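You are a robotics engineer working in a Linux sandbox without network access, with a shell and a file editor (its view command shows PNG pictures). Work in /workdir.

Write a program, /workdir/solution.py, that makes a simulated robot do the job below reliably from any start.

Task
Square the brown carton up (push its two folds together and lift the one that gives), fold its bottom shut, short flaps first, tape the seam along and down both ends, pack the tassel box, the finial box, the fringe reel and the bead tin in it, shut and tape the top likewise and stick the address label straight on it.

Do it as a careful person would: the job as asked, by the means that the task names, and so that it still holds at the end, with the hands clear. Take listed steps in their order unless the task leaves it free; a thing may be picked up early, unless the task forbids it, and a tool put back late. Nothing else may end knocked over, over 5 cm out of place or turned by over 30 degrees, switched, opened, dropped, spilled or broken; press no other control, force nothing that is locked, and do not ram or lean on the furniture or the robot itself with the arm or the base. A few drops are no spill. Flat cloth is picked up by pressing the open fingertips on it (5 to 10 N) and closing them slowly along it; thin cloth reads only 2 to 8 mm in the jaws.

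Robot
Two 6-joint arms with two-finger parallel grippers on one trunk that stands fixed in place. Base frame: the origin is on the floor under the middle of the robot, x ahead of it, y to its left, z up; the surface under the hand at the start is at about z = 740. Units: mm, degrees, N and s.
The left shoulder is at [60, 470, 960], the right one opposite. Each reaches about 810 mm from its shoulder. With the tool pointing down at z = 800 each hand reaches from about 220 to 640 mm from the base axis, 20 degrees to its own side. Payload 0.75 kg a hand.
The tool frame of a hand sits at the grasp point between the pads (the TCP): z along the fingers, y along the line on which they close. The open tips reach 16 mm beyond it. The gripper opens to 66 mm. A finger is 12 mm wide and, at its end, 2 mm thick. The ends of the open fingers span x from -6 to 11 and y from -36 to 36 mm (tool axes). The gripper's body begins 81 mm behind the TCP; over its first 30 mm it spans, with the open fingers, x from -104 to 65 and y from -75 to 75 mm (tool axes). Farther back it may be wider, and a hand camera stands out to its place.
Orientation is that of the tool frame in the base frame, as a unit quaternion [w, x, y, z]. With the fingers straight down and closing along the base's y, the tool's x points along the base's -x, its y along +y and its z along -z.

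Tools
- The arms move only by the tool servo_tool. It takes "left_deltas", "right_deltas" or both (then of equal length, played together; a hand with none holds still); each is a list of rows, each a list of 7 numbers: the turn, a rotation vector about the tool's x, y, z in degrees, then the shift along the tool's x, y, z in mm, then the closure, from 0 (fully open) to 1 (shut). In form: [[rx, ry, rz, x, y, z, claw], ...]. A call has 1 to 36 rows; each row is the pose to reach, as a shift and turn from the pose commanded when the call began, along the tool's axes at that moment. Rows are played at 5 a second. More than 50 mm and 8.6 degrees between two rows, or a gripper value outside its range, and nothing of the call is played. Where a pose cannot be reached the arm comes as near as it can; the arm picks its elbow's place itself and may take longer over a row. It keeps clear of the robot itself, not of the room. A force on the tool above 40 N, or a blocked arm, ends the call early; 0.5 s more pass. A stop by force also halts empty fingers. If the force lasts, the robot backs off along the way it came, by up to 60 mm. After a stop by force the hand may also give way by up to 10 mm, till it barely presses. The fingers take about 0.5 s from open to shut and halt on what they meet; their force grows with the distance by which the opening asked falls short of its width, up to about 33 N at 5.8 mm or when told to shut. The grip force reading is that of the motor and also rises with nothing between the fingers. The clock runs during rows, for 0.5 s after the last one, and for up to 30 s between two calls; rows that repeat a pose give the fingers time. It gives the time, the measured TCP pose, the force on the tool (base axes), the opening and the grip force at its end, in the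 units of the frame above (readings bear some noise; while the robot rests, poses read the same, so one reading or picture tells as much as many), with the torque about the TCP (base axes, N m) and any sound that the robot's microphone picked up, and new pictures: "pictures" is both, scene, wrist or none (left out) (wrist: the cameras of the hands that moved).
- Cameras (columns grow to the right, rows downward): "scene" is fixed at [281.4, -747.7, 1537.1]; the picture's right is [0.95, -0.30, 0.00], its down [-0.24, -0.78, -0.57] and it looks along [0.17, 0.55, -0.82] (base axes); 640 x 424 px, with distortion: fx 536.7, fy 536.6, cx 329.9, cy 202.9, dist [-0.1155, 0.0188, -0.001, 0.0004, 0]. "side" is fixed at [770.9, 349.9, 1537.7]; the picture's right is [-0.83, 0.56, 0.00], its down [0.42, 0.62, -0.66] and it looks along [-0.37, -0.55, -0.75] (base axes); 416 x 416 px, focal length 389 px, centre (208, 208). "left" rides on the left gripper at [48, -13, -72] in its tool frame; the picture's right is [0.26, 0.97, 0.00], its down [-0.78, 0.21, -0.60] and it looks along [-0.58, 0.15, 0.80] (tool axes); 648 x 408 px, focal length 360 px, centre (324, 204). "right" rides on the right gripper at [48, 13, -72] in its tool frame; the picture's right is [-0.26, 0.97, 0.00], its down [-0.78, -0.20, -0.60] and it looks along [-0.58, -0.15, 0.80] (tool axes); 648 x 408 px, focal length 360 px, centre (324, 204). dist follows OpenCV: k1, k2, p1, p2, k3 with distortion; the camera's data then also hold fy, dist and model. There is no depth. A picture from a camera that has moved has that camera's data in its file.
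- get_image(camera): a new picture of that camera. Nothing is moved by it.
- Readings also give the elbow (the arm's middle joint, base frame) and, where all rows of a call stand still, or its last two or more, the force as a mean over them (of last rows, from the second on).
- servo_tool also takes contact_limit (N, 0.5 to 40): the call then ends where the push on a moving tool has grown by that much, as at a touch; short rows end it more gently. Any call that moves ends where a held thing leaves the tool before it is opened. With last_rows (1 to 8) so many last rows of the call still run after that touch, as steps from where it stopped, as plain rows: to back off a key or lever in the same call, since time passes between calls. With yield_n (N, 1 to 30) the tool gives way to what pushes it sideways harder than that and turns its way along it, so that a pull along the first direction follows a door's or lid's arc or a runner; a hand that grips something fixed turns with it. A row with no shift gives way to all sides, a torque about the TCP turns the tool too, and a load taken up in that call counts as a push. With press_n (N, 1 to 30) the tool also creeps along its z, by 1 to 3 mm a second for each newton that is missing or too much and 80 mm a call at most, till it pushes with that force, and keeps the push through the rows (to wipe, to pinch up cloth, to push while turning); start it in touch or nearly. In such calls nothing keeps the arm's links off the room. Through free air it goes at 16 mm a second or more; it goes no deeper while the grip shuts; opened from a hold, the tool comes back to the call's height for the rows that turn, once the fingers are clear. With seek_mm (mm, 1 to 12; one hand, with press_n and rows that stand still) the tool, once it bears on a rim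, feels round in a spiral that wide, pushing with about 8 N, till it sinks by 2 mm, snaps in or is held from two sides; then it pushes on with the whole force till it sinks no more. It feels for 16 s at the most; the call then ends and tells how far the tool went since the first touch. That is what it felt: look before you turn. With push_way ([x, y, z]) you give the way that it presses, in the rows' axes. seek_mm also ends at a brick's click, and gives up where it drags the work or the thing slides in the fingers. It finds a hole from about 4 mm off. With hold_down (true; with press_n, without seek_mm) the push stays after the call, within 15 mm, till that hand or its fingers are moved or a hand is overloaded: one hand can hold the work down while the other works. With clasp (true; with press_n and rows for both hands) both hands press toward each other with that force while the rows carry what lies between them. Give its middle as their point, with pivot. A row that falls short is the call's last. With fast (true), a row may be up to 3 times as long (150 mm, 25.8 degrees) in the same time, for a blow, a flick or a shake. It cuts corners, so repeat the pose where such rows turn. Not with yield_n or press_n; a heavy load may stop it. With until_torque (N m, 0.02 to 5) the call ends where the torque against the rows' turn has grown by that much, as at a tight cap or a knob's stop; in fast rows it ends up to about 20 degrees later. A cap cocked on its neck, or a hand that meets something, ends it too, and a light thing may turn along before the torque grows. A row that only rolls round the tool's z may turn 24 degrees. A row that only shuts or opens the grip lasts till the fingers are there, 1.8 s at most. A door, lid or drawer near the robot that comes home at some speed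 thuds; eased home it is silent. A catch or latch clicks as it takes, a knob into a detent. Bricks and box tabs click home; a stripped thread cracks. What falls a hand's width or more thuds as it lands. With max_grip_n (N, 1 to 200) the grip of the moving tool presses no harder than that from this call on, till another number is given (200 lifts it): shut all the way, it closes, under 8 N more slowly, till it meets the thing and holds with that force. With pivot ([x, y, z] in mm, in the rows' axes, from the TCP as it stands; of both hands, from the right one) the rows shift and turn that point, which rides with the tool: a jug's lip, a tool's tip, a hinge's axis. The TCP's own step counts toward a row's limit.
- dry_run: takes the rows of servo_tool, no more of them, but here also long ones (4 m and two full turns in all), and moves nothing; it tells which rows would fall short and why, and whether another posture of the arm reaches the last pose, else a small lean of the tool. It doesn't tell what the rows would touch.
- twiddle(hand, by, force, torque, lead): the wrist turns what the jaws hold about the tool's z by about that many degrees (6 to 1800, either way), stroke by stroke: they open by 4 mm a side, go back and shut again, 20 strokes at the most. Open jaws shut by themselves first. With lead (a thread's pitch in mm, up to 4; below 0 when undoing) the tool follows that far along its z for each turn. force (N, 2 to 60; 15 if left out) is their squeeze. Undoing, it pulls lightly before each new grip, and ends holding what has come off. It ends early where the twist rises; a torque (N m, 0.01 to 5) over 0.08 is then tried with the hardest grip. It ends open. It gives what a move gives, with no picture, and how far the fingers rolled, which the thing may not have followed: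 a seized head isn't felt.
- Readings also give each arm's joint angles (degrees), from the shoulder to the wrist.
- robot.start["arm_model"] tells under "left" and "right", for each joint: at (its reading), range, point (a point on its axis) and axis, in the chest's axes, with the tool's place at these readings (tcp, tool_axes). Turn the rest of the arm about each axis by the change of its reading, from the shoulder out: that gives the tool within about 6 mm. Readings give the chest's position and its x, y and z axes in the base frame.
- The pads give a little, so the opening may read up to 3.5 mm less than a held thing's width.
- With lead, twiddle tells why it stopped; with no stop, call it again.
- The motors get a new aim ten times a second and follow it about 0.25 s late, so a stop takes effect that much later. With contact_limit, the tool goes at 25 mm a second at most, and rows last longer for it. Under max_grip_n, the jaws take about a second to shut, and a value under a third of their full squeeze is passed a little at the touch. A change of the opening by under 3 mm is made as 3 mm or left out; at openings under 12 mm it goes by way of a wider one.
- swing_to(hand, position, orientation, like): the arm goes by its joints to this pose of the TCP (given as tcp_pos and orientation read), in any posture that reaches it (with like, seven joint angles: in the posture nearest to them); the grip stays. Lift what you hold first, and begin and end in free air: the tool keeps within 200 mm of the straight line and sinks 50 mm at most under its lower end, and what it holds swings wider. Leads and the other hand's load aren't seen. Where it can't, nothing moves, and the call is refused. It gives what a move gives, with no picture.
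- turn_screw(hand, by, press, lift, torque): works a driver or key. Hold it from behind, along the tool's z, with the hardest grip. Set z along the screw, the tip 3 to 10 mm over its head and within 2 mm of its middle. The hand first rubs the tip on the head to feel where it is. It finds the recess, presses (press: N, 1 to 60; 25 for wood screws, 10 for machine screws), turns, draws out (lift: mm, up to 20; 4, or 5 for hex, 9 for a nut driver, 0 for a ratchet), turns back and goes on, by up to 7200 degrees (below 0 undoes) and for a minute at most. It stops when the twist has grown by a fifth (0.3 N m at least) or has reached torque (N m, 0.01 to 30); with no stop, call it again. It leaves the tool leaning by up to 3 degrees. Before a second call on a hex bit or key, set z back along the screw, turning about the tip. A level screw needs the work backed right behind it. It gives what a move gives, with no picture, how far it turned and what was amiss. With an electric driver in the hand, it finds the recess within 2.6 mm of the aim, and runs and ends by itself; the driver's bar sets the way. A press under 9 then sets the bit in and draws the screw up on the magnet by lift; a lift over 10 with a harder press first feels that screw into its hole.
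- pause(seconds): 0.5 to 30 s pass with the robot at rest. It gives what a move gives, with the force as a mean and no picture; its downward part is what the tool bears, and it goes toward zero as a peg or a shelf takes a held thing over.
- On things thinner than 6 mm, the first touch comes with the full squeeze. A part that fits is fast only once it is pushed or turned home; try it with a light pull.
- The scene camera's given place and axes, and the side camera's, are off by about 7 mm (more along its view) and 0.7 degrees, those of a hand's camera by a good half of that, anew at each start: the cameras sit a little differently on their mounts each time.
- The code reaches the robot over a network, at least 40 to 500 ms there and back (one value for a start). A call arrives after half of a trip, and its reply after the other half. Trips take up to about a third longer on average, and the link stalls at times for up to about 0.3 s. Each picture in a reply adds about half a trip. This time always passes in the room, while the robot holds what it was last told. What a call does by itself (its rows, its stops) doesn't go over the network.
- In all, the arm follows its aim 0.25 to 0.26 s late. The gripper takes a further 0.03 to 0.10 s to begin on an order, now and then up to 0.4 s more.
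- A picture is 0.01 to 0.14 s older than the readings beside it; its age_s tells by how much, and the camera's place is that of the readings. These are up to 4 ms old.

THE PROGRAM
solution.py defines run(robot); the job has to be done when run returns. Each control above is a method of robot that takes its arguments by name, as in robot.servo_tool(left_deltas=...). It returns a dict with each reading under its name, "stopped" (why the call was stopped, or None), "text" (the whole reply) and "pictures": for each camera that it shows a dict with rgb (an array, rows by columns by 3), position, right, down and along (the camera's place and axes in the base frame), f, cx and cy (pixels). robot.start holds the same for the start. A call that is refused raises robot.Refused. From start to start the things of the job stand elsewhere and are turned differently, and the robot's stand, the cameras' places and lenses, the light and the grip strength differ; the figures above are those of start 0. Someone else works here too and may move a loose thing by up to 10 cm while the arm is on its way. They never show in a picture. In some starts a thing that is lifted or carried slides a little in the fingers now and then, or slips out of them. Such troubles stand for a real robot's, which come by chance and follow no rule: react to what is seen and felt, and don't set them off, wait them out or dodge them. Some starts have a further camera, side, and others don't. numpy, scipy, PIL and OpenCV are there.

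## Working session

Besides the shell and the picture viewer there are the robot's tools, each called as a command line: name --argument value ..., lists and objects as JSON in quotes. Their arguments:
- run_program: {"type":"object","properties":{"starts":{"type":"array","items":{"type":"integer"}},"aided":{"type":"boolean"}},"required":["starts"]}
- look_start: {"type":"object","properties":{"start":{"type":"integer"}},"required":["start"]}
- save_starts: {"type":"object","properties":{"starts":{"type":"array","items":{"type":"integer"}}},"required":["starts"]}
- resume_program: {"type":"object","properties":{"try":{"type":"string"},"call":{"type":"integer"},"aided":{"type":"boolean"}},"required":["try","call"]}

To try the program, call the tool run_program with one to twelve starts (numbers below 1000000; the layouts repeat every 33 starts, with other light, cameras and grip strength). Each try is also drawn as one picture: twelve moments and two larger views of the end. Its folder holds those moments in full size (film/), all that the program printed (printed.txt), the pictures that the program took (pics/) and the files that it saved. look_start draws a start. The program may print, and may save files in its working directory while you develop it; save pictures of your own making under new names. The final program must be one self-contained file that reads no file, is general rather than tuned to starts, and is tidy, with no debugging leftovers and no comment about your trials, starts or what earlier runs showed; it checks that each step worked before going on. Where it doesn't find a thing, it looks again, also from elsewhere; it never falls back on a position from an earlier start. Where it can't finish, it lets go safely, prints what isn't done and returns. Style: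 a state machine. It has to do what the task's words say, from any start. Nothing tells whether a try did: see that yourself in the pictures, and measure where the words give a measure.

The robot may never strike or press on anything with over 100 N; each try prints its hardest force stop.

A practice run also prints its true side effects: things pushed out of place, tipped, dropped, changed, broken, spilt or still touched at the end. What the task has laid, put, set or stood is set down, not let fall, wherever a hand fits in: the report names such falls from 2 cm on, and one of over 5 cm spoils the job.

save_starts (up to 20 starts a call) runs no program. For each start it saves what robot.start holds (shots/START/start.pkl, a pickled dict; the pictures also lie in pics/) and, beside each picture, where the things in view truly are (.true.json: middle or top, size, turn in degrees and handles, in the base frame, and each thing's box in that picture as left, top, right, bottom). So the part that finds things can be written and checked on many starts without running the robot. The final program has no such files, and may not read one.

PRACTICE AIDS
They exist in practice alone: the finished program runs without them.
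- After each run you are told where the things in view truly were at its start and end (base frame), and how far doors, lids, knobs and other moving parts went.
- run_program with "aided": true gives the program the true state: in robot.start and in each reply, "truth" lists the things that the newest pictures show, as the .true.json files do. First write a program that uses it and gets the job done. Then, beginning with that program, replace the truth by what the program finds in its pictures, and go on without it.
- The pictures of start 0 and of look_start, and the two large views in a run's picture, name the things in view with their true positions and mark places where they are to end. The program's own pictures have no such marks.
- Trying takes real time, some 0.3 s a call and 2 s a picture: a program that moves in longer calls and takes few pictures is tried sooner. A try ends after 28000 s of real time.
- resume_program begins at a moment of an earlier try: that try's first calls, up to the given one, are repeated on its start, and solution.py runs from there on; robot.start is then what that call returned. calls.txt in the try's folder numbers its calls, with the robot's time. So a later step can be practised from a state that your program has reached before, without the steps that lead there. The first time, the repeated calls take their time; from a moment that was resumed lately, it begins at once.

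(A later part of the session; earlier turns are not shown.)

run_program --starts '[0,2,19,21,18,5,1,9,11,20]' --aided true

```text
start 0: the program ran to its end; ended at 826 s after 384 calls; force stops 1, the hardest at 40 N; side effects: none; picture: runs/063_start0/film.png
truly, at the start (base frame, mm): brown carton middle [435.0, -215.0, 742.0], turned -90.0 degrees; tassel box middle [320.0, -10.0, 755.0], turned -2.0 degrees; brown carton inside top [390.0, -215.0, 828.0], turned -90.0 degrees; finial box middle [403.0, 46.0, 757.0], turned 93.0 degrees; fringe reel middle [416.0, -36.0, 759.0], turned -8.0 degrees; bead tin middle [416.0, 168.0, 757.0], turned 120.0 degrees; address label middle [540.0, 30.0, 815.0], turned -90.0 degrees; label feeder middle [566.0, 30.0, 777.0], turned -90.0 degrees; brown carton left bottom flap middle [345.0, -180.0, 749.0], turned to 0.0 degrees (shut 90.0, open 0.0); brown carton front bottom flap middle [341.0, -215.0, 742.0], turned to 0.0 degrees (shut 90.0, open 0.0); brown carton left wall middle [435.0, -180.0, 749.0], turned to 2.0 degrees (shut 90.0, open 0.0); brown carton back bottom flap middle [341.0, -385.0, 752.0], turned to 0.0 degrees (shut 90.0, open 0.0); brown carton back wall middle [435.0, -385.0, 752.0], turned to 178.0 degrees (shut 90.0, open 0.0); brown carton left top flap middle [525.0, -180.0, 749.0], turned to 0.0 degrees (shut 90.0, open 0.0); brown carton front top flap middle [529.0, -215.0, 742.0], turned to 0.0 degrees (shut 90.0, open 0.0); brown carton right bottom flap middle [345.0, -420.0, 745.0], turned to -0.0 degrees (shut 90.0, open 0.0)
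truly, at the end (base frame, mm): brown carton middle [475.0, -95.0, 792.0], turned -55.0 degrees; tassel box middle [454.0, -118.0, 762.0], turned -61.0 degrees; finial box middle [379.0, -159.0, 763.0], turned 128.0 degrees; fringe reel middle [395.0, -113.0, 787.0], turned -43.0 degrees; bead tin middle [452.0, -97.0, 804.0], turned 123.0 degrees; address label middle [540.0, 30.0, 815.0], turned -90.0 degrees; brown carton back top flap middle [329.0, -189.0, 886.0], turned to -0.4 degrees (shut 90.0, open 0.0); brown carton right top flap middle [451.0, -209.0, 858.0], turned to 63.6 degrees (shut 90.0, open 0.0); brown carton right wall middle [471.0, -242.0, 792.0], turned to 92.1 degrees (shut 90.0, open 0.0); brown carton back wall middle [329.0, -188.0, 792.0], turned to 87.9 degrees (shut 90.0, open 0.0); brown carton front top flap middle [476.0, -94.0, 886.0], turned to -1.4 degrees (shut 90.0, open 0.0); brown carton left top flap middle [333.0, -42.0, 882.0], turned to 1.4 degrees (shut 90.0, open 0.0); brown carton right bottom flap middle [448.0, -205.0, 745.0], turned to 89.7 degrees (shut 90.0, open 0.0); brown carton back bottom flap middle [364.0, -164.0, 742.0], turned to 90.0 degrees (shut 90.0, open 0.0); red tape gun middle [459.0, -637.0, 769.0], turned 5.0 degrees
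truly, parts that move: brown carton left bottom flap turns from 90 (shut) to 0 (open) degrees: 0 at the start, 0 to 167.4 on the way, 89.7 at the end; brown carton front bottom flap turns from 90 (shut) to 0 (open) degrees: 0 at the start, -0.1 to 90.3 on the way, 90.1 at the end; brown carton left wall turns from 90 (shut) to 0 (open) degrees: 2 at the start, 2 to 135 on the way, 92.1 at the end; brown carton back bottom flap turns from 90 (shut) to 0 (open) degrees: 0 at the start, 0 to 90.3 on the way, 90 at the end; brown carton back wall turns from 90 (shut) to 0 (open) degrees: 178 at the start, 45 to 178 on the way, 87.9 at the end; brown carton left top flap turns from 90 (shut) to 0 (open) degrees: 0 at the start, 0 to 2.2 on the way, 1.4 at the end; brown carton front top flap turns from 90 (shut) to 0 (open) degrees: 0 at the start, -1.4 to 4.8 on the way, -1.4 at the end; brown carton right bottom flap turns from 90 (shut) to 0 (open) degrees: -0 at the start, -0 to 158.7 on the way, 89.7 at the end

start 2: the program ran to its end; ended at 396 s after 217 calls; force stops 6, the hardest at 46 N; side effects: none; picture: runs/063_start2/film.png
truly, at the start (base frame, mm): tassel box middle [284.0, 7.0, 755.0], turned 96.0 degrees; brown carton inside top [460.0, -179.0, 828.0], turned -100.0 degrees; finial box middle [383.0, 15.0, 757.0], turned -130.0 degrees; fringe reel middle [376.0, 284.0, 759.0], turned -137.0 degrees; bead tin middle [343.0, 122.0, 757.0], turned 140.0 degrees; address label middle [510.0, 83.0, 815.0], turned -111.0 degrees; label feeder middle [534.0, 74.0, 777.0], turned -111.0 degrees; brown carton left bottom flap middle [422.0, -137.0, 749.0], turned to 0.0 degrees (shut 90.0, open 0.0); brown carton front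 bottom flap middle [412.0, -171.0, 742.0], turned to 0.0 degrees (shut 90.0, open 0.0); brown carton back bottom flap middle [382.0, -338.0, 752.0], turned to 0.0 degrees (shut 90.0, open 0.0); brown carton left wall middle [510.0, -152.0, 749.0], turned to 2.0 degrees (shut 90.0, open 0.0); brown carton right bottom flap middle [380.0, -373.0, 745.0], turned to -0.0 degrees (shut 90.0, open 0.0); brown carton back wall middle [475.0, -354.0, 752.0], turned to 178.0 degrees (shut 90.0, open 0.0); brown carton right wall middle [468.0, -389.0, 745.0], turned to 2.0 degrees (shut 90.0, open 0.0); brown carton left top flap middle [599.0, -168.0, 749.0], turned to 0.0 degrees (shut 90.0, open 0.0); brown carton front top flap middle [596.0, -203.0, 742.0], turned to 0.0 degrees (shut 90.0, open 0.0)
truly, at the end (base frame, mm): brown carton middle [418.0, -190.0, 742.0], turned -101.0 degrees; tassel box middle [485.0, 292.0, 755.0], turned 151.0 degrees; brown carton inside top [374.0, -181.0, 828.0], turned -101.0 degrees; finial box middle [440.0, 214.0, 757.0], turned 150.0 degrees; fringe reel middle [376.0, 284.0, 759.0], turned -137.0 degrees; bead tin middle [338.0, 197.0, 757.0], turned -172.0 degrees; address label middle [510.0, 85.0, 815.0], turned -112.0 degrees; brown carton back wall middle [409.0, -239.0, 908.0], turned to 107.2 degrees (shut 90.0, open 0.0); brown carton right wall middle [391.0, -334.0, 824.0], turned to 72.8 degrees (shut 90.0, open 0.0); brown carton back top flap middle [501.0, -257.0, 908.0], turned to 0.0 degrees (shut 90.0, open 0.0); brown carton right top flap middle [479.0, -351.0, 824.0], turned to -0.0 degrees (shut 90.0, open 0.0); brown carton back bottom flap middle [317.0, -222.0, 908.0], turned to 0.0 degrees (shut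 90.0, open 0.0); brown carton right bottom flap middle [302.0, -317.0, 824.0], turned to -0.0 degrees (shut 90.0, open 0.0); red tape gun middle [504.0, -564.0, 769.0], turned -18.0 degrees; label feeder middle [534.0, 76.0, 777.0], turned -112.0 degrees
truly, parts that move: brown carton left bottom flap turns from 90 (shut) to 0 (open) degrees: 0 at the start, 0 to 0 on the way, 0 at the end; brown carton front bottom flap turns from 90 (shut) to 0 (open) degrees: 0 at the start, 0 to 0 on the way, 0 at the end; brown carton back bottom flap turns from 90 (shut) to 0 (open) degrees: 0 at the start, 0 to 0 on the way, 0 at the end; brown carton left wall turns from 90 (shut) to 0 (open) degrees: 2 at the start, 2 to 135 on the way, 72.8 at the end; brown carton right bottom flap turns from 90 (shut) to 0 (open) degrees: -0 at the start, -0 to -0 on the way, -0 at the end; brown carton back wall turns from 90 (shut) to 0 (open) degrees: 178 at the start, 45 to 178 on the way, 107.2 at the end; brown carton right wall turns from 90 (shut) to 0 (open) degrees: 2 at the start, 2 to 135 on the way, 72.8 at the end; brown carton left top flap turns from 90 (shut) to 0 (open) degrees: 0 at the start, 0 to 0 on the way, 0 at the end

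start 19: the program ran to its end; ended at 901 s after 383 calls; force stops 0; side effects: none; picture: runs/063_start19/film.png
truly, at the start (base frame, mm): brown carton middle [414.0, -144.0, 742.0], turned -70.0 degrees; tassel box middle [308.0, 151.0, 755.0], turned 73.0 degrees; brown carton inside top [373.0, -159.0, 828.0], turned -70.0 degrees; finial box middle [297.0, 273.0, 757.0], turned 95.0 degrees; fringe reel middle [405.0, 111.0, 759.0], turned 97.0 degrees; bead tin middle [456.0, 207.0, 757.0], turned -106.0 degrees; address label middle [568.0, 132.0, 815.0], turned -107.0 degrees; brown carton left bottom flap middle [318.0, -141.0, 749.0], turned to 0.0 degrees (shut 90.0, open 0.0); brown carton front bottom flap middle [326.0, -176.0, 742.0], turned to 0.0 degrees (shut 90.0, open 0.0); brown carton left wall middle [402.0, -111.0, 749.0], turned to 2.0 degrees (shut 90.0, open 0.0); label feeder middle [593.0, 124.0, 777.0], turned -107.0 degrees; brown carton left top flap middle [487.0, -80.0, 749.0], turned to 0.0 degrees (shut 90.0, open 0.0); brown carton back bottom flap middle [384.0, -335.0, 752.0], turned to 0.0 degrees (shut 90.0, open 0.0); brown carton back wall middle [473.0, -303.0, 752.0], turned to 178.0 degrees (shut 90.0, open 0.0); brown carton front top flap middle [503.0, -111.0, 742.0], turned to 0.0 degrees (shut 90.0, open 0.0); brown carton back top flap middle [561.0, -271.0, 752.0], turned to 0.0 degrees (shut 90.0, open 0.0)
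truly, at the end (base frame, mm): brown carton middle [344.0, -211.0, 876.0], turned -44.0 degrees; tassel box middle [395.0, 287.0, 755.0], turned 150.0 degrees; brown carton inside top [404.0, -149.0, 921.0], turned -44.0 degrees; finial box middle [297.0, 273.0, 757.0], turned 95.0 degrees; fringe reel middle [361.0, 198.0, 759.0], turned 156.0 degrees; bead tin middle [456.0, 207.0, 757.0], turned -106.0 degrees; address label middle [568.0, 132.0, 815.0], turned -107.0 degrees; brown carton front bottom flap middle [368.0, -186.0, 953.0], turned to 53.4 degrees (shut 90.0, open 0.0); brown carton right bottom flap middle [461.0, -204.0, 925.0], turned to 87.5 degrees (shut 90.0, open 0.0); brown carton back bottom flap middle [441.0, -111.0, 954.0], turned to 51.7 degrees (shut 90.0, open 0.0); brown carton right wall middle [492.0, -233.0, 876.0], turned to 89.8 degrees (shut 90.0, open 0.0); brown carton left bottom flap middle [347.0, -94.0, 922.0], turned to 91.2 degrees (shut 90.0, open 0.0); brown carton back wall middle [464.0, -86.0, 876.0], turned to 90.2 degrees (shut 90.0, open 0.0); brown carton front top flap middle [344.0, -211.0, 783.0], turned to 1.2 degrees (shut 90.0, open 0.0); brown carton right top flap middle [492.0, -234.0, 787.0], turned to 0.0 degrees (shut 90.0, open 0.0); brown carton left wall middle [316.0, -64.0, 876.0], turned to 89.8 degrees (shut 90.0, open 0.0)
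truly, parts that move: brown carton left bottom flap turns from 90 (shut) to 0 (open) degrees: 0 at the start, 0 to 167.5 on the way, 91.2 at the end; brown carton front bottom flap turns from 90 (shut) to 0 (open) degrees: 0 at the start, -0.1 to 90.3 on the way, 53.4 at the end; brown carton left wall turns from 90 (shut) to 0 (open) degrees: 2 at the start, 2 to 135 on the way, 89.8 at the end; brown carton left top flap turns from 90 (shut) to 0 (open) degrees: 0 at the start, 0 to 0 on the way, -0 at the end; brown carton back bottom flap turns from 90 (shut) to 0 (open) degrees: 0 at the start, 0 to 90.3 on the way, 51.7 at the end; brown carton back wall turns from 90 (shut) to 0 (open) degrees: 178 at the start, 45 to 178 on the way, 90.2 at the end; brown carton front top flap turns from 90 (shut) to 0 (open) degrees: 0 at the start, 0 to 5.8 on the way, 1.2 at the end; brown carton back top flap turns from 90 (shut) to 0 (open) degrees: 0 at the start, -5.1 to 1.1 on the way, 0.6 at the end

start 21: the program ran to its end; ended at 347 s after 152 calls; force stops 0; side effects: none; picture: runs/063_start21/film.png
truly, at the start (base frame, mm): brown carton middle [438.0, -93.0, 742.0], turned -85.0 degrees; tassel box middle [400.0, 104.0, 755.0], turned -61.0 degrees; brown carton inside top [394.0, -97.0, 828.0], turned -85.0 degrees; finial box middle [382.0, 303.0, 757.0], turned -83.0 degrees; fringe reel middle [528.0, 102.0, 759.0], turned -174.0 degrees; bead tin middle [487.0, 220.0, 757.0], turned 124.0 degrees; address label middle [598.0, 219.0, 815.0], turned -76.0 degrees; brown carton left bottom flap middle [345.0, -66.0, 749.0], turned to 0.0 degrees (shut 90.0, open 0.0); brown carton front bottom flap middle [345.0, -102.0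, 742.0], turned to 0.0 degrees (shut 90.0, open 0.0); brown carton left wall middle [435.0, -58.0, 749.0], turned to 2.0 degrees (shut 90.0, open 0.0); brown carton back bottom flap middle [361.0, -271.0, 752.0], turned to 0.0 degrees (shut 90.0, open 0.0); brown carton back wall middle [454.0, -262.0, 752.0], turned to 178.0 degrees (shut 90.0, open 0.0); brown carton left top flap middle [524.0, -50.0, 749.0], turned to 0.0 degrees (shut 90.0, open 0.0); brown carton front top flap middle [532.0, -84.0, 742.0], turned to 0.0 degrees (shut 90.0, open 0.0); brown carton back top flap middle [548.0, -253.0, 752.0], turned to 0.0 degrees (shut 90.0, open 0.0); label feeder middle [624.0, 225.0, 777.0], turned -76.0 degrees
truly, at the end (base frame, mm): brown carton middle [294.0, -115.0, 876.0], turned -79.0 degrees; tassel box middle [477.0, 314.0, 755.0], turned -14.0 degrees; brown carton inside top [379.0, -98.0, 921.0], turned -79.0 degrees; finial box middle [382.0, 303.0, 757.0], turned -83.0 degrees; fringe reel middle [478.0, 126.0, 759.0], turned 172.0 degrees; bead tin middle [487.0, 220.0, 757.0], turned 124.0 degrees; address label middle [598.0, 219.0, 815.0], turned -76.0 degrees; brown carton right wall middle [404.0, -220.0, 876.0], turned to 87.7 degrees (shut 90.0, open 0.0); brown carton right bottom flap middle [397.0, -178.0, 919.0], turned to 95.7 degrees (shut 90.0, open 0.0); brown carton front bottom flap middle [293.0, -115.0, 970.0], turned to -1.2 degrees (shut 90.0, open 0.0); brown carton right top flap middle [404.0, -220.0, 787.0], turned to 0.0 degrees (shut 90.0, open 0.0); brown carton back bottom flap middle [466.0, -87.0, 970.0], turned to -0.5 degrees (shut 90.0, open 0.0); red tape gun middle [540.0, -456.0, 769.0], turned 14.0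 degrees; brown carton back wall middle [466.0, -87.0, 876.0], turned to 92.3 degrees (shut 90.0, open 0.0); brown carton front top flap middle [294.0, -115.0, 783.0], turned to 0.1 degrees (shut 90.0, open 0.0); brown carton left bottom flap middle [362.0, -18.0, 946.0], turned to 58.5 degrees (shut 90.0, open 0.0)
truly, parts that move: brown carton left bottom flap turns from 90 (shut) to 0 (open) degrees: 0 at the start, 0 to 100.6 on the way, 58.5 at the end; brown carton front bottom flap turns from 90 (shut) to 0 (open) degrees: 0 at the start, -1.2 to 0.9 on the way, -1.2 at the end; brown carton left wall turns from 90 (shut) to 0 (open) degrees: 2 at the start, 2 to 135 on the way, 87.7 at the end; brown carton back bottom flap turns from 90 (shut) to 0 (open) degrees: 0 at the start, -0.5 to 0.3 on the way, -0.5 at the end; brown carton back wall turns from 90 (shut) to 0 (open) degrees: 178 at the start, 45 to 178 on the way, 92.3 at the end; brown carton left top flap turns from 90 (shut) to 0 (open) degrees: 0 at the start, 0 to 0.1 on the way, 0.1 at the end; brown carton front top flap turns from 90 (shut) to 0 (open) degrees: 0 at the start, -1.7 to 2 on the way, 0.1 at the end; brown carton back top flap turns from 90 (shut) to 0 (open) degrees: 0 at the start, 0 to 0.8 on the way, 0.8 at the end

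start 18: the program ran to its end; ended at 307 s after 139 calls; force stops 0; side effects: none; picture: runs/063_start18/film.png
truly, at the start (base frame, mm): brown carton middle [435.0, -115.0, 742.0], turned -90.0 degrees; tassel box middle [305.0, 103.0, 755.0], turned 164.0 degrees; brown carton inside top [390.0, -115.0, 828.0], turned -90.0 degrees; finial box middle [437.0, 223.0, 757.0], turned -154.0 degrees; fringe reel middle [431.0, 52.0, 759.0], turned 13.0 degrees; bead tin middle [343.0, 252.0, 757.0], turned -142.0 degrees; address label middle [540.0, 130.0, 815.0], turned -90.0 degrees; brown carton front bottom flap middle [341.0, -115.0, 742.0], turned to 0.0 degrees (shut 90.0, open 0.0); brown carton left wall middle [435.0, -80.0, 749.0], turned to 2.0 degrees (shut 90.0, open 0.0); brown carton left bottom flap middle [345.0, -80.0, 749.0], turned to 0.0 degrees (shut 90.0, open 0.0); brown carton back wall middle [435.0, -285.0, 752.0], turned to 178.0 degrees (shut 90.0, open 0.0); brown carton back bottom flap middle [341.0, -285.0, 752.0], turned to 0.0 degrees (shut 90.0, open 0.0); brown carton left top flap middle [525.0, -80.0, 749.0], turned to 0.0 degrees (shut 90.0, open 0.0); brown carton front top flap middle [529.0, -115.0, 742.0], turned to 0.0 degrees (shut 90.0, open 0.0); brown carton back top flap middle [529.0, -285.0, 752.0], turned to 0.0 degrees (shut 90.0, open 0.0); label feeder middle [566.0, 130.0, 777.0], turned -90.0 degrees
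truly, at the end (base frame, mm): brown carton middle [285.0, -102.0, 876.0], turned -74.0 degrees; tassel box middle [409.0, 316.0, 755.0], turned 150.0 degrees; brown carton inside top [368.0, -77.0, 921.0], turned -74.0 degrees; finial box middle [437.0, 223.0, 757.0], turned -154.0 degrees; fringe reel middle [530.0, 271.0, 759.0], turned 28.0 degrees; bead tin middle [343.0, 252.0, 757.0], turned -142.0 degrees; address label middle [540.0, 130.0, 815.0], turned -90.0 degrees; brown carton right bottom flap middle [392.0, -155.0, 921.0], turned to 92.8 degrees (shut 90.0, open 0.0); brown carton front bottom flap middle [286.0, -102.0, 970.0], turned to 1.0 degrees (shut 90.0, open 0.0); brown carton right wall middle [403.0, -196.0, 876.0], turned to 88.6 degrees (shut 90.0, open 0.0); brown carton left wall middle [335.0, 38.0, 876.0], turned to 88.6 degrees (shut 90.0, open 0.0); brown carton left bottom flap middle [344.0, 3.0, 947.0], turned to 57.1 degrees (shut 90.0, open 0.0); brown carton back bottom flap middle [453.0, -57.0, 970.0], turned to 0.0 degrees (shut 90.0, open 0.0); brown carton left top flap middle [335.0, 38.0, 787.0], turned to -0.0 degrees (shut 90.0, open 0.0); label feeder middle [566.0, 130.0, 777.0], turned -90.0 degrees; brown carton right top flap middle [403.0, -196.0, 787.0], turned to 0.0 degrees (shut 90.0, open 0.0)
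truly, parts that move: brown carton front bottom flap turns from 90 (shut) to 0 (open) degrees: 0 at the start, -0.3 to 1 on the way, 1 at the end; brown carton left wall turns from 90 (shut) to 0 (open) degrees: 2 at the start, 2 to 135 on the way, 88.6 at the end; brown carton left bottom flap turns from 90 (shut) to 0 (open) degrees: 0 at the start, 0 to 100.5 on the way, 57.1 at the end; brown carton back wall turns from 90 (shut) to 0 (open) degrees: 178 at the start, 45 to 178 on the way, 91.4 at the end; brown carton back bottom flap turns from 90 (shut) to 0 (open) degrees: 0 at the start, 0 to 0 on the way, 0 at the end; brown carton left top flap turns from 90 (shut) to 0 (open) degrees: 0 at the start, 0 to 0 on the way, -0 at the end; brown carton front top flap turns from 90 (shut) to 0 (open) degrees: 0 at the start, 0 to 1.9 on the way, 1.9 at the end; brown carton back top flap turns from 90 (shut) to 0 (open) degrees: 0 at the start, 0 to 0.8 on the way, 0.4 at the end

start 5: the program ran to its end; ended at 385 s after 159 calls; force stops 0; side effects: none; picture: runs/063_start5/film.png
truly, at the start (base frame, mm): brown carton middle [485.0, -165.0, 742.0], turned -90.0 degrees; tassel box middle [337.0, 8.0, 755.0], turned 41.0 degrees; brown carton inside top [440.0, -165.0, 828.0], turned -90.0 degrees; finial box middle [376.0, 153.0, 757.0], turned -154.0 degrees; fringe reel middle [458.0, 59.0, 759.0], turned 89.0 degrees; bead tin middle [528.0, 212.0, 757.0], turned 35.0 degrees; address label middle [590.0, 80.0, 815.0], turned -90.0 degrees; brown carton front bottom flap middle [391.0, -165.0, 742.0], turned to 0.0 degrees (shut 90.0, open 0.0); brown carton left bottom flap middle [395.0, -130.0, 749.0], turned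 to 0.0 degrees (shut 90.0, open 0.0); brown carton back bottom flap middle [391.0, -335.0, 752.0], turned to 0.0 degrees (shut 90.0, open 0.0); brown carton left wall middle [485.0, -130.0, 749.0], turned to 2.0 degrees (shut 90.0, open 0.0); brown carton back wall middle [485.0, -335.0, 752.0], turned to 178.0 degrees (shut 90.0, open 0.0); brown carton right bottom flap middle [395.0, -370.0, 745.0], turned to -0.0 degrees (shut 90.0, open 0.0); brown carton right wall middle [485.0, -370.0, 745.0], turned to 2.0 degrees (shut 90.0, open 0.0); brown carton left top flap middle [575.0, -130.0, 749.0], turned to 0.0 degrees (shut 90.0, open 0.0); brown carton front top flap middle [579.0, -165.0, 742.0], turned to 0.0 degrees (shut 90.0, open 0.0)
truly, at the end (base frame, mm): brown carton middle [294.0, -117.0, 876.0], turned -80.0 degrees; tassel box middle [447.0, 273.0, 755.0], turned 150.0 degrees; brown carton inside top [379.0, -102.0, 921.0], turned -80.0 degrees; finial box middle [391.0, 200.0, 757.0], turned 135.0 degrees; fringe reel middle [467.0, 135.0, 759.0], turned 104.0 degrees; bead tin middle [528.0, 212.0, 757.0], turned 35.0 degrees; address label middle [590.0, 80.0, 815.0], turned -90.0 degrees; brown carton right wall middle [401.0, -225.0, 876.0], turned to 87.7 degrees (shut 90.0, open 0.0); brown carton right bottom flap middle [395.0, -183.0, 919.0], turned to 95.5 degrees (shut 90.0, open 0.0); brown carton front bottom flap middle [293.0, -118.0, 970.0], turned to -1.1 degrees (shut 90.0, open 0.0); brown carton right top flap middle [401.0, -226.0, 787.0], turned to -0.0 degrees (shut 90.0, open 0.0); brown carton back bottom flap middle [467.0, -93.0, 970.0], turned to -1.4 degrees (shut 90.0, open 0.0); brown carton back wall middle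 [466.0, -94.0, 876.0], turned to 92.3 degrees (shut 90.0, open 0.0); brown carton front top flap middle [294.0, -117.0, 783.0], turned to 0.4 degrees (shut 90.0, open 0.0); brown carton left bottom flap middle [364.0, -22.0, 946.0], turned to 57.6 degrees (shut 90.0, open 0.0); red tape gun middle [509.0, -583.0, 769.0], turned 5.0 degrees
truly, parts that move: brown carton front bottom flap turns from 90 (shut) to 0 (open) degrees: 0 at the start, -1.2 to 0.9 on the way, -1.1 at the end; brown carton left bottom flap turns from 90 (shut) to 0 (open) degrees: 0 at the start, 0 to 100.5 on the way, 57.6 at the end; brown carton back bottom flap turns from 90 (shut) to 0 (open) degrees: 0 at the start, -1.4 to 0 on the way, -1.4 at the end; brown carton left wall turns from 90 (shut) to 0 (open) degrees: 2 at the start, 2 to 135 on the way, 87.7 at the end; brown carton back wall turns from 90 (shut) to 0 (open) degrees: 178 at the start, 45 to 178 on the way, 92.3 at the end; brown carton right bottom flap turns from 90 (shut) to 0 (open) degrees: -0 at the start, -0 to 159.1 on the way, 95.5 at the end; brown carton right wall turns from 90 (shut) to 0 (open) degrees: 2 at the start, 2 to 135 on the way, 87.7 at the end; brown carton left top flap turns from 90 (shut) to 0 (open) degrees: 0 at the start, 0 to 0 on the way, 0 at the end

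start 1: the program ran to its end; ended at 984 s after 443 calls; force stops 0; side effects: order label is still touched; picture: runs/063_start1/film.png
truly, at the start (base frame, mm): brown carton middle [485.0, -115.0, 742.0], turned -90.0 degrees; tassel box middle [329.0, 63.0, 755.0], turned 105.0 degrees; brown carton inside top [440.0, -115.0, 828.0], turned -90.0 degrees; finial box middle [423.0, 146.0, 757.0], turned -171.0 degrees; fringe reel middle [537.0, 74.0, 759.0], turned 151.0 degrees; bead tin middle [382.0, 258.0, 757.0], turned -120.0 degrees; address label middle [531.0, 193.0, 815.0], turned -78.0 degrees; brown carton left bottom flap middle [395.0, -80.0, 749.0], turned to 0.0 degrees (shut 90.0, open 0.0); brown carton front bottom flap middle [391.0, -115.0, 742.0], turned to 0.0 degrees (shut 90.0, open 0.0); brown carton back bottom flap middle [391.0, -285.0, 752.0], turned to 0.0 degrees (shut 90.0, open 0.0); brown carton left wall middle [485.0, -80.0, 749.0], turned to 2.0 degrees (shut 90.0, open 0.0); brown carton right bottom flap middle [395.0, -320.0, 745.0], turned to -0.0 degrees (shut 90.0, open 0.0); brown carton back wall middle [485.0, -285.0, 752.0], turned to 178.0 degrees (shut 90.0, open 0.0); brown carton right wall middle [485.0, -320.0, 745.0], turned to 2.0 degrees (shut 90.0, open 0.0); brown carton left top flap middle [575.0, -80.0, 749.0], turned to 0.0 degrees (shut 90.0, open 0.0); brown carton front top flap middle [579.0, -115.0, 742.0], turned to 0.0 degrees (shut 90.0, open 0.0)
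truly, at the end (base frame, mm): brown carton middle [458.0, -101.0, 792.0], turned -40.0 degrees; address label middle [418.0, -129.0, 845.0], turned -130.0 degrees; brown carton front top flap middle [430.0, -134.0, 843.0], turned to 90.3 degrees (shut 90.0, open 0.0); brown carton right top flap middle [461.0, -217.0, 839.0], turned to 90.3 degrees (shut 90.0, open 0.0); brown carton left top flap middle [340.0, -116.0, 838.0], turned to 91.3 degrees (shut 90.0, open 0.0); brown carton back top flap middle [372.0, -199.0, 843.0], turned to 90.3 degrees (shut 90.0, open 0.0); brown carton left wall middle [308.0, -88.0, 792.0], turned to 90.8 degrees (shut 90.0, open 0.0); brown carton right wall middle [494.0, -245.0, 792.0], turned to 90.8 degrees (shut 90.0, open 0.0); brown carton back wall middle [344.0, -232.0, 792.0], turned to 89.2 degrees (shut 90.0, open 0.0); red tape gun middle [559.0, -467.0, 769.0], turned 15.0 degrees; leaflet middle [803.0, -110.0, 873.0], turned -93.0 degrees; label feeder middle [556.0, 198.0, 777.0], turned -78.0 degrees
truly, parts that move: brown carton left bottom flap turns from 90 (shut) to 0 (open) degrees: 0 at the start, 0 to 167.2 on the way, 89.8 at the end; brown carton front bottom flap turns from 90 (shut) to 0 (open) degrees: 0 at the start, 0 to 90.3 on the way, 90.1 at the end; brown carton back bottom flap turns from 90 (shut) to 0 (open) degrees: 0 at the start, 0 to 90.3 on the way, 90.1 at the end; brown carton left wall turns from 90 (shut) to 0 (open) degrees: 2 at the start, 2 to 135 on the way, 90.8 at the end; brown carton right bottom flap turns from 90 (shut) to 0 (open) degrees: -0 at the start, -0 to 159.1 on the way, 89.7 at the end; brown carton back wall turns from 90 (shut) to 0 (open) degrees: 178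 at the start, 45 to 178 on the way, 89.2 at the end; brown carton right wall turns from 90 (shut) to 0 (open) degrees: 2 at the start, 2 to 135 on the way, 90.8 at the end; brown carton left top flap turns from 90 (shut) to 0 (open) degrees: 0 at the start, 0 to 167.4 on the way, 91.3 at the end

start 9: the program ran to its end; ended at 796 s after 361 calls; force stops 0; side effects: none; picture: runs/063_start9/film.png
truly, at the start (base frame, mm): brown carton middle [554.0, -282.0, 742.0], turned -81.0 degrees; tassel box middle [414.0, -39.0, 755.0], turned 142.0 degrees; brown carton inside top [510.0, -288.0, 828.0], turned -81.0 degrees; finial box middle [413.0, 156.0, 757.0], turned -126.0 degrees; fringe reel middle [323.0, 133.0, 759.0], turned -106.0 degrees; bead tin middle [548.0, 14.0, 757.0], turned 92.0 degrees; address label middle [629.0, -56.0, 815.0], turned -92.0 degrees; brown carton left bottom flap middle [460.0, -260.0, 749.0], turned to 0.0 degrees (shut 90.0, open 0.0); brown carton front bottom flap middle [462.0, -296.0, 742.0], turned to 0.0 degrees (shut 90.0, open 0.0); brown carton back bottom flap middle [487.0, -464.0, 752.0], turned to 0.0 degrees (shut 90.0, open 0.0); brown carton left wall middle [549.0, -247.0, 749.0], turned to 2.0 degrees (shut 90.0, open 0.0); brown carton right bottom flap middle [497.0, -498.0, 745.0], turned to -0.0 degrees (shut 90.0, open 0.0); brown carton back wall middle [580.0, -449.0, 752.0], turned to 178.0 degrees (shut 90.0, open 0.0); brown carton right wall middle [585.0, -484.0, 745.0], turned to 2.0 degrees (shut 90.0, open 0.0); brown carton left top flap middle [638.0, -233.0, 749.0], turned to 0.0 degrees (shut 90.0, open 0.0); brown carton front top flap middle [647.0,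 -267.0, 742.0], turned to 0.0 degrees (shut 90.0, open 0.0)
truly, at the end (base frame, mm): brown carton middle [420.0, 3.0, 792.0], turned -50.0 degrees; finial box middle [324.0, -76.0, 763.0], turned -49.0 degrees; fringe reel middle [360.0, -43.0, 784.0], turned -154.0 degrees; address label middle [629.0, -56.0, 815.0], turned -92.0 degrees; brown carton back top flap middle [282.0, -105.0, 886.0], turned to -1.3 degrees (shut 90.0, open 0.0); brown carton right top flap middle [403.0, -110.0, 835.0], turned to 95.1 degrees (shut 90.0, open 0.0); brown carton right wall middle [430.0, -144.0, 792.0], turned to 92.1 degrees (shut 90.0, open 0.0); brown carton back wall middle [283.0, -104.0, 792.0], turned to 87.9 degrees (shut 90.0, open 0.0); brown carton right bottom flap middle [403.0, -110.0, 745.0], turned to 89.7 degrees (shut 90.0, open 0.0); brown carton back bottom flap middle [316.0, -76.0, 742.0], turned to 90.0 degrees (shut 90.0, open 0.0); brown carton front top flap middle [421.0, 3.0, 886.0], turned to -1.4 degrees (shut 90.0, open 0.0); brown carton left wall middle [273.0, 43.0, 792.0], turned to 92.1 degrees (shut 90.0, open 0.0); brown carton left top flap middle [300.0, 9.0, 846.0], turned to 80.5 degrees (shut 90.0, open 0.0); pale spindle middle [510.0, 704.0, 791.0], turned -90.0 degrees; bulb block middle [405.0, 730.0, 751.0], turned -90.0 degrees
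truly, parts that move: brown carton left bottom flap turns from 90 (shut) to 0 (open) degrees: 0 at the start, 0 to 167.4 on the way, 89.7 at the end; brown carton front bottom flap turns from 90 (shut) to 0 (open) degrees: 0 at the start, 0 to 90.3 on the way, 90 at the end; brown carton back bottom flap turns from 90 (shut) to 0 (open) degrees: 0 at the start, -1.5 to 90.3 on the way, 90 at the end; brown carton left wall turns from 90 (shut) to 0 (open) degrees: 2 at the start, 2 to 135 on the way, 92.1 at the end; brown carton right bottom flap turns from 90 (shut) to 0 (open) degrees: -0 at the start, -0 to 159 on the way, 89.7 at the end; brown carton back wall turns from 90 (shut) to 0 (open) degrees: 178 at the start, 45 to 178 on the way, 87.9 at the end; brown carton right wall turns from 90 (shut) to 0 (open) degrees: 2 at the start, 2 to 135 on the way, 92.1 at the end; brown carton left top flap turns from 90 (shut) to 0 (open) degrees: 0 at the start, -0.4 to 133.1 on the way, 80.5 at the end

start 11: the program ran to its end; ended at 321 s after 145 calls; force stops 0; side effects: none; picture: runs/063_start11/film.png
truly, at the start (base frame, mm): brown carton middle [362.0, -247.0, 742.0], turned -94.0 degrees; tassel box middle [318.0, 35.0, 755.0], turned -85.0 degrees; brown carton inside top [318.0, -245.0, 828.0], turned -94.0 degrees; finial box middle [367.0, 208.0, 757.0], turned 102.0 degrees; fringe reel middle [466.0, -31.0, 759.0], turned -88.0 degrees; bead tin middle [419.0, 108.0, 757.0], turned 124.0 degrees; address label middle [574.0, 25.0, 815.0], turned -71.0 degrees; brown carton back top flap middle [445.0, -423.0, 752.0], turned to 0.0 degrees (shut 90.0, open 0.0); brown carton back wall middle [352.0, -417.0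, 752.0], turned to 178.0 degrees (shut 90.0, open 0.0); brown carton front top flap middle [456.0, -253.0, 742.0], turned to 0.0 degrees (shut 90.0, open 0.0); brown carton left top flap middle [454.0, -218.0, 749.0], turned to 0.0 degrees (shut 90.0, open 0.0); brown carton right top flap middle [439.0, -458.0, 745.0], turned to -0.0 degrees (shut 90.0, open 0.0); brown carton left wall middle [365.0, -212.0, 749.0], turned to 2.0 degrees (shut 90.0, open 0.0); brown carton right wall middle [349.0, -452.0, 745.0], turned to 2.0 degrees (shut 90.0, open 0.0); brown carton back bottom flap middle [258.0, -411.0, 752.0], turned to 0.0 degrees (shut 90.0, open 0.0); brown carton front bottom flap middle [269.0, -241.0, 742.0], turned to 0.0 degrees (shut 90.0, open 0.0)
truly, at the end (base frame, mm): brown carton middle [285.0, -106.0, 876.0], turned -74.0 degrees; tassel box middle [467.0, 217.0, 755.0], turned -30.0 degrees; brown carton inside top [368.0, -82.0, 921.0], turned -74.0 degrees; finial box middle [367.0, 208.0, 757.0], turned 102.0 degrees; fringe reel middle [573.0, 250.0, 759.0], turned -74.0 degrees; bead tin middle [464.0, 130.0, 757.0], turned 124.0 degrees; address label middle [574.0, 25.0, 815.0], turned -71.0 degrees; brown carton right bottom flap middle [392.0, -159.0, 921.0], turned to 92.6 degrees (shut 90.0, open 0.0); brown carton front bottom flap middle [285.0, -106.0, 970.0], turned to 0.7 degrees (shut 90.0, open 0.0); brown carton right wall middle [403.0, -201.0, 876.0], turned to 88.3 degrees (shut 90.0, open 0.0); brown carton left wall middle [335.0, 33.0, 876.0], turned to 88.3 degrees (shut 90.0, open 0.0); brown carton left bottom flap middle [344.0, -2.0, 946.0], turned to 57.5 degrees (shut 90.0, open 0.0); brown carton back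 bottom flap middle [453.0, -62.0, 970.0], turned to -0.1 degrees (shut 90.0, open 0.0); brown carton left top flap middle [335.0, 33.0, 787.0], turned to -0.0 degrees (shut 90.0, open 0.0); brown carton right top flap middle [403.0, -201.0, 787.0], turned to 0.0 degrees (shut 90.0, open 0.0)
truly, parts that move: brown carton back top flap turns from 90 (shut) to 0 (open) degrees: 0 at the start, 0 to 0.4 on the way, 0.4 at the end; brown carton back wall turns from 90 (shut) to 0 (open) degrees: 178 at the start, 45 to 178 on the way, 91.7 at the end; brown carton front top flap turns from 90 (shut) to 0 (open) degrees: 0 at the start, 0 to 1.6 on the way, 1.6 at the end; brown carton left top flap turns from 90 (shut) to 0 (open) degrees: 0 at the start, 0 to 0 on the way, -0 at the end; brown carton right top flap turns from 90 (shut) to 0 (open) degrees: -0 at the start, -0 to -0 on the way, 0 at the end; brown carton left wall turns from 90 (shut) to 0 (open) degrees: 2 at the start, 2 to 135 on the way, 88.3 at the end; brown carton right wall turns from 90 (shut) to 0 (open) degrees: 2 at the start, 2 to 135 on the way, 88.3 at the end; brown carton back bottom flap turns from 90 (shut) to 0 (open) degrees: 0 at the start, -0.1 to 0 on the way, -0.1 at the end

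start 20: the program ran to its end; ended at 1077 s after 428 calls; force stops 1, the hardest at 40 N; side effects: order back top is still touched; picture: runs/063_start20/film.png
truly, at the start (base frame, mm): brown carton middle [394.0, -109.0, 742.0], turned -94.0 degrees; tassel box middle [310.0, 131.0, 755.0], turned 99.0 degrees; brown carton inside top [349.0, -106.0, 828.0], turned -94.0 degrees; finial box middle [355.0, 305.0, 757.0], turned 37.0 degrees; fringe reel middle [401.0, 105.0, 759.0], turned -123.0 degrees; bead tin middle [222.0, 140.0, 757.0], turned 107.0 degrees; address label middle [522.0, 163.0, 815.0], turned -76.0 degrees; brown carton left bottom flap middle [306.0, -68.0, 749.0], turned to 0.0 degrees (shut 90.0, open 0.0); brown carton front bottom flap middle [300.0, -103.0, 742.0], turned to 0.0 degrees (shut 90.0, open 0.0); brown carton left wall middle [396.0, -74.0, 749.0], turned to 2.0 degrees (shut 90.0, open 0.0); brown carton left top flap middle [485.0, -79.0, 749.0], turned to 0.0 degrees (shut 90.0, open 0.0); brown carton front top flap middle [487.0, -114.0, 742.0], turned to 0.0 degrees (shut 90.0, open 0.0); brown carton back bottom flap middle [289.0, -272.0, 752.0], turned to 0.0 degrees (shut 90.0, open 0.0); brown carton back wall middle [383.0, -278.0, 752.0], turned to 178.0 degrees (shut 90.0, open 0.0); brown carton right bottom flap middle [291.0, -308.0, 745.0], turned to -0.0 degrees (shut 90.0, open 0.0); brown carton right wall middle [381.0, -313.0, 745.0], turned to 2.0 degrees (shut 90.0, open 0.0)
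truly, at the end (base frame, mm): brown carton middle [440.0, -78.0, 792.0], turned -43.0 degrees; tassel box middle [421.0, -101.0, 762.0], turned 132.0 degrees; bead tin middle [377.0, -144.0, 835.0], turned -149.0 degrees; address label middle [522.0, 163.0, 815.0], turned -76.0 degrees; brown carton back top flap middle [346.0, -170.0, 851.0], turned to 79.6 degrees (shut 90.0, open 0.0); brown carton front top flap middle [419.0, -100.0, 873.0], turned to 45.6 degrees (shut 90.0, open 0.0); brown carton right top flap middle [436.0, -192.0, 840.0], turned to 88.8 degrees (shut 90.0, open 0.0); brown carton left top flap middle [320.0, -86.0, 839.0], turned to 89.7 degrees (shut 90.0, open 0.0); brown carton back wall middle [317.0, -200.0, 792.0], turned to 88.4 degrees (shut 90.0, open 0.0); brown carton left wall middle [290.0, -55.0, 792.0], turned to 91.6 degrees (shut 90.0, open 0.0); brown carton right wall middle [467.0, -223.0, 792.0], turned to 91.6 degrees (shut 90.0, open 0.0); label feeder middle [548.0, 169.0, 777.0], turned -76.0 degrees; red tape gun middle [413.0, -496.0, 769.0], turned 26.0 degrees; leaflet middle [730.0, -204.0, 873.0], turned -92.0 degrees
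truly, parts that move: brown carton left bottom flap turns from 90 (shut) to 0 (open) degrees: 0 at the start, 0 to 167.4 on the way, 89.7 at the end; brown carton front bottom flap turns from 90 (shut) to 0 (open) degrees: 0 at the start, 0 to 90.3 on the way, 90.1 at the end; brown carton left wall turns from 90 (shut) to 0 (open) degrees: 2 at the start, 2 to 135 on the way, 91.6 at the end; brown carton left top flap turns from 90 (shut) to 0 (open) degrees: 0 at the start, 0 to 163 on the way, 89.7 at the end; brown carton front top flap turns from 90 (shut) to 0 (open) degrees: 0 at the start, -1.4 to 80.5 on the way, 45.6 at the end; brown carton back bottom flap turns from 90 (shut) to 0 (open) degrees: 0 at the start, 0 to 90.3 on the way, 90.1 at the end; brown carton back wall turns from 90 (shut) to 0 (open) degrees: 178 at the start, 45 to 178 on the way, 88.4 at the end; brown carton right bottom flap turns from 90 (shut) to 0 (open) degrees: -0 at the start, -0 to 159.2 on the way, 89.7 at the end
```

```bash
cd /workdir && cat lg.sh && for s in 21 18 ; do echo "#### $s"; W=200 ./lg.sh 063_start$s '.' | tail -32; done
```

```text
#!/bin/bash
# lg.sh RUNDIRPREFIX [grep -E pattern] [from call] [to call]: compact log
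for d in /workdir/runs/$1*; do echo "--- $(basename $d)"; awk -F'[][]' -v a=${3:-0} -v b=${4:-9999} '!/^\[/ || ($2>=a && $2<=b)' $d/log.txt | grep -E "${2:-.}" | sed -E "s/ [bflr][bt]=-?0( |$)/\1/g; s/ [bflr][bt]=-?0( |$)/\1/g; s/ z742 t0//; s/ cpu0\.[0-9]//; s/[]['(){},]//g; s/ \(the readings.*//; s/the commanded pose.*//; s/  */ /g" | cut -c1-${W:-150}; done
#### 21
79 == square_up bottom t=166
82 see carton 435.2 -89.1 94.7 18.6 off -0.2 -1.2 -0.2 lying 438 -85 95 lt=0 lw=19
91 after square_carton: lying 437 -93 95 lt=0 lw=74
91 == square_up bottom t=191
94 see carton 434.9 -95.7 95. 74.1 off 0.2 0.1 0.1 lying 437 -93 95 lt=0 lw=74
94 == stand_up bottom t=196
101 after turn_carton: bottom 371 -78 108 z876 t90 lb=0 lw=87
101 == stand_up bottom t=215
106 see carton 370. -79.9 108.2 93.3 0.9 0. -0.9 -2.2 off 1.8 0.8 0.3 bottom 371 -78 108 z876 t90 lt=0 lw=87
106 == fold_short bottom t=227
112 after fold_short_flaps: bottom 379 -98 105 z876 t90 bt=1 fb=-1 lb=54 lw=88 rb=90
112 fold_short_flaps False
112 == fold_short bottom t=247
115 see carton NOT FOUND off None cpu1.1 bottom 379 -98 105 z876 t90 fb=-1 lb=54 lw=88 rb=90
115 VISION FAIL carton 378.6 -97.9 105. 90. -0.6 72.4 0.3 72.4
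117 see carton 376.1 -100.3 104.5 91.9 0.6 2. 0.6 0. off -0.1 0.4 -0.4 bottom 379 -98 105 z876 t90 fb=-1 ft=1 lb=54 lw=88 rb=90
123 after fold_short_flaps: bottom 378 -113 102 z876 t90 fb=1 lb=57 lw=88 rb=91
123 fold_short_flaps False
123 == fold_short bottom t=277
126 see carton NOT FOUND off None bottom 378 -113 102 z876 t90 fb=1 lb=57 lw=88 rb=91
126 VISION FAIL carton 378.4 -113. 102. 90. 0.9 74.1 0.2 74.1
128 see carton 375.5 -115.9 101.2 91.6 -0.2 1.6 2.8 0. off -0.5 -0.1 -0.6 bottom 378 -113 102 z876 t90 fb=1 ft=2 lb=57 lw=88 rb=91
128 == stand_up bottom t=288
134 after turn_carton: bottom 371 -80 107 z876 t90 fb=1 lb=57 lw=88 rb=91
134 == stand_up bottom t=304
139 see carton 370.1 -81.5 107.1 92.9 0.7 0. -5.1 0.1 off 1.8 1.6 0.2 bottom 371 -80 107 z876 t90 fb=1 lb=57 lw=88 rb=91
139 == fold_short bottom t=313
145 after fold_short_flaps: bottom 380 -102 101 z876 t90 fb=-1 lb=58 lw=88 rb=96
145 fold_short_flaps False
145 == fold_short bottom t=332
145 Not done: the job from the step fold_short at the cartons bottom on cannot fold the short flaps.
152 END t=347 bottom 380 -102 101 z876 t90 fb=-1 ft=2 lb=58 lw=88 rb=96
#### 18
60 == draw_near bottom t=114
60 == square_up bottom t=114
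68 after start_folds: lying 386 -143 91 lw=20
68 == square_up bottom t=134
71 see carton 381.7 -145.3 90.5 20.7 off -0.5 -0.7 -0. lying 386 -143 91 lw=20
80 after square_carton: lying 383 -146 91 lt=-0 lw=72
80 == square_up bottom t=157
83 see carton 380.1 -147.6 90.6 72.3 off 1. -0.1 0.1 lying 383 -146 91 lt=-0 lw=72
83 == stand_up bottom t=162
90 after turn_carton: bottom 371 -80 108 z876 t90 bt=1 lw=87
90 == stand_up bottom t=181
95 see carton 367.2 -80.6 107. 93.4 -0.3 0. 2.1 -0.2 off 0.3 0.4 -0.5 bottom 371 -80 108 z876 t90 lt=-0 lw=87
95 == fold_short bottom t=192
101 after fold_short_flaps: bottom 379 -93 105 z876 t90 lb=54 lw=88 rb=91
101 fold_short_flaps False
101 == fold_short bottom t=211
104 see carton 375.7 -93.6 105. 91.7 -0.3 0. 0.5 1.3 off 1. 0.9 0.5 bottom 379 -93 105 z876 t90 lb=54 lw=88 rb=91
110 after fold_short_flaps: bottom 380 -105 104 z876 t90 fb=1 lb=56 lw=88 rb=90
110 fold_short_flaps False
110 == fold_short bottom t=237
113 see carton 377.8 -106.6 103.4 91.2 0.2 0. 2.1 0. off 1.8 -0. -0.1 bottom 380 -105 104 z876 t90 fb=1 lb=56 lw=88 rb=90
119 after fold_short_flaps: bottom 383 -120 101 z876 t90 fb=1 lb=57 lw=88 rb=93
119 fold_short_flaps False
119 == fold_short bottom t=262
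122 see carton 379.3 -121.7 100.7 91.3 -0.4 0. 2.5 -0.8 off 0.5 0.3 0.2 bottom 383 -120 101 z876 t90 fb=1 lb=57 lw=88 rb=93
122 == stand_up bottom t=268
128 after turn_carton: bottom 369 -80 106 z876 t90 fb=1 lb=57 lw=89 rb=93
128 == stand_up bottom t=285
133 see carton 366. -80. 105.7 90.9 0. 0. 1.5 1.3 off 1. 1.6 0.2 bottom 369 -80 106 z876 t90 fb=1 lb=57 lw=89 rb=93
133 == fold_short bottom t=297
133 Not done: the job from the step fold_short at the cartons bottom on cannot fold the short flaps.
139 END t=307 bottom 369 -80 106 z876 t90 bt=1 fb=1 lb=57 lw=89 rb=93
```

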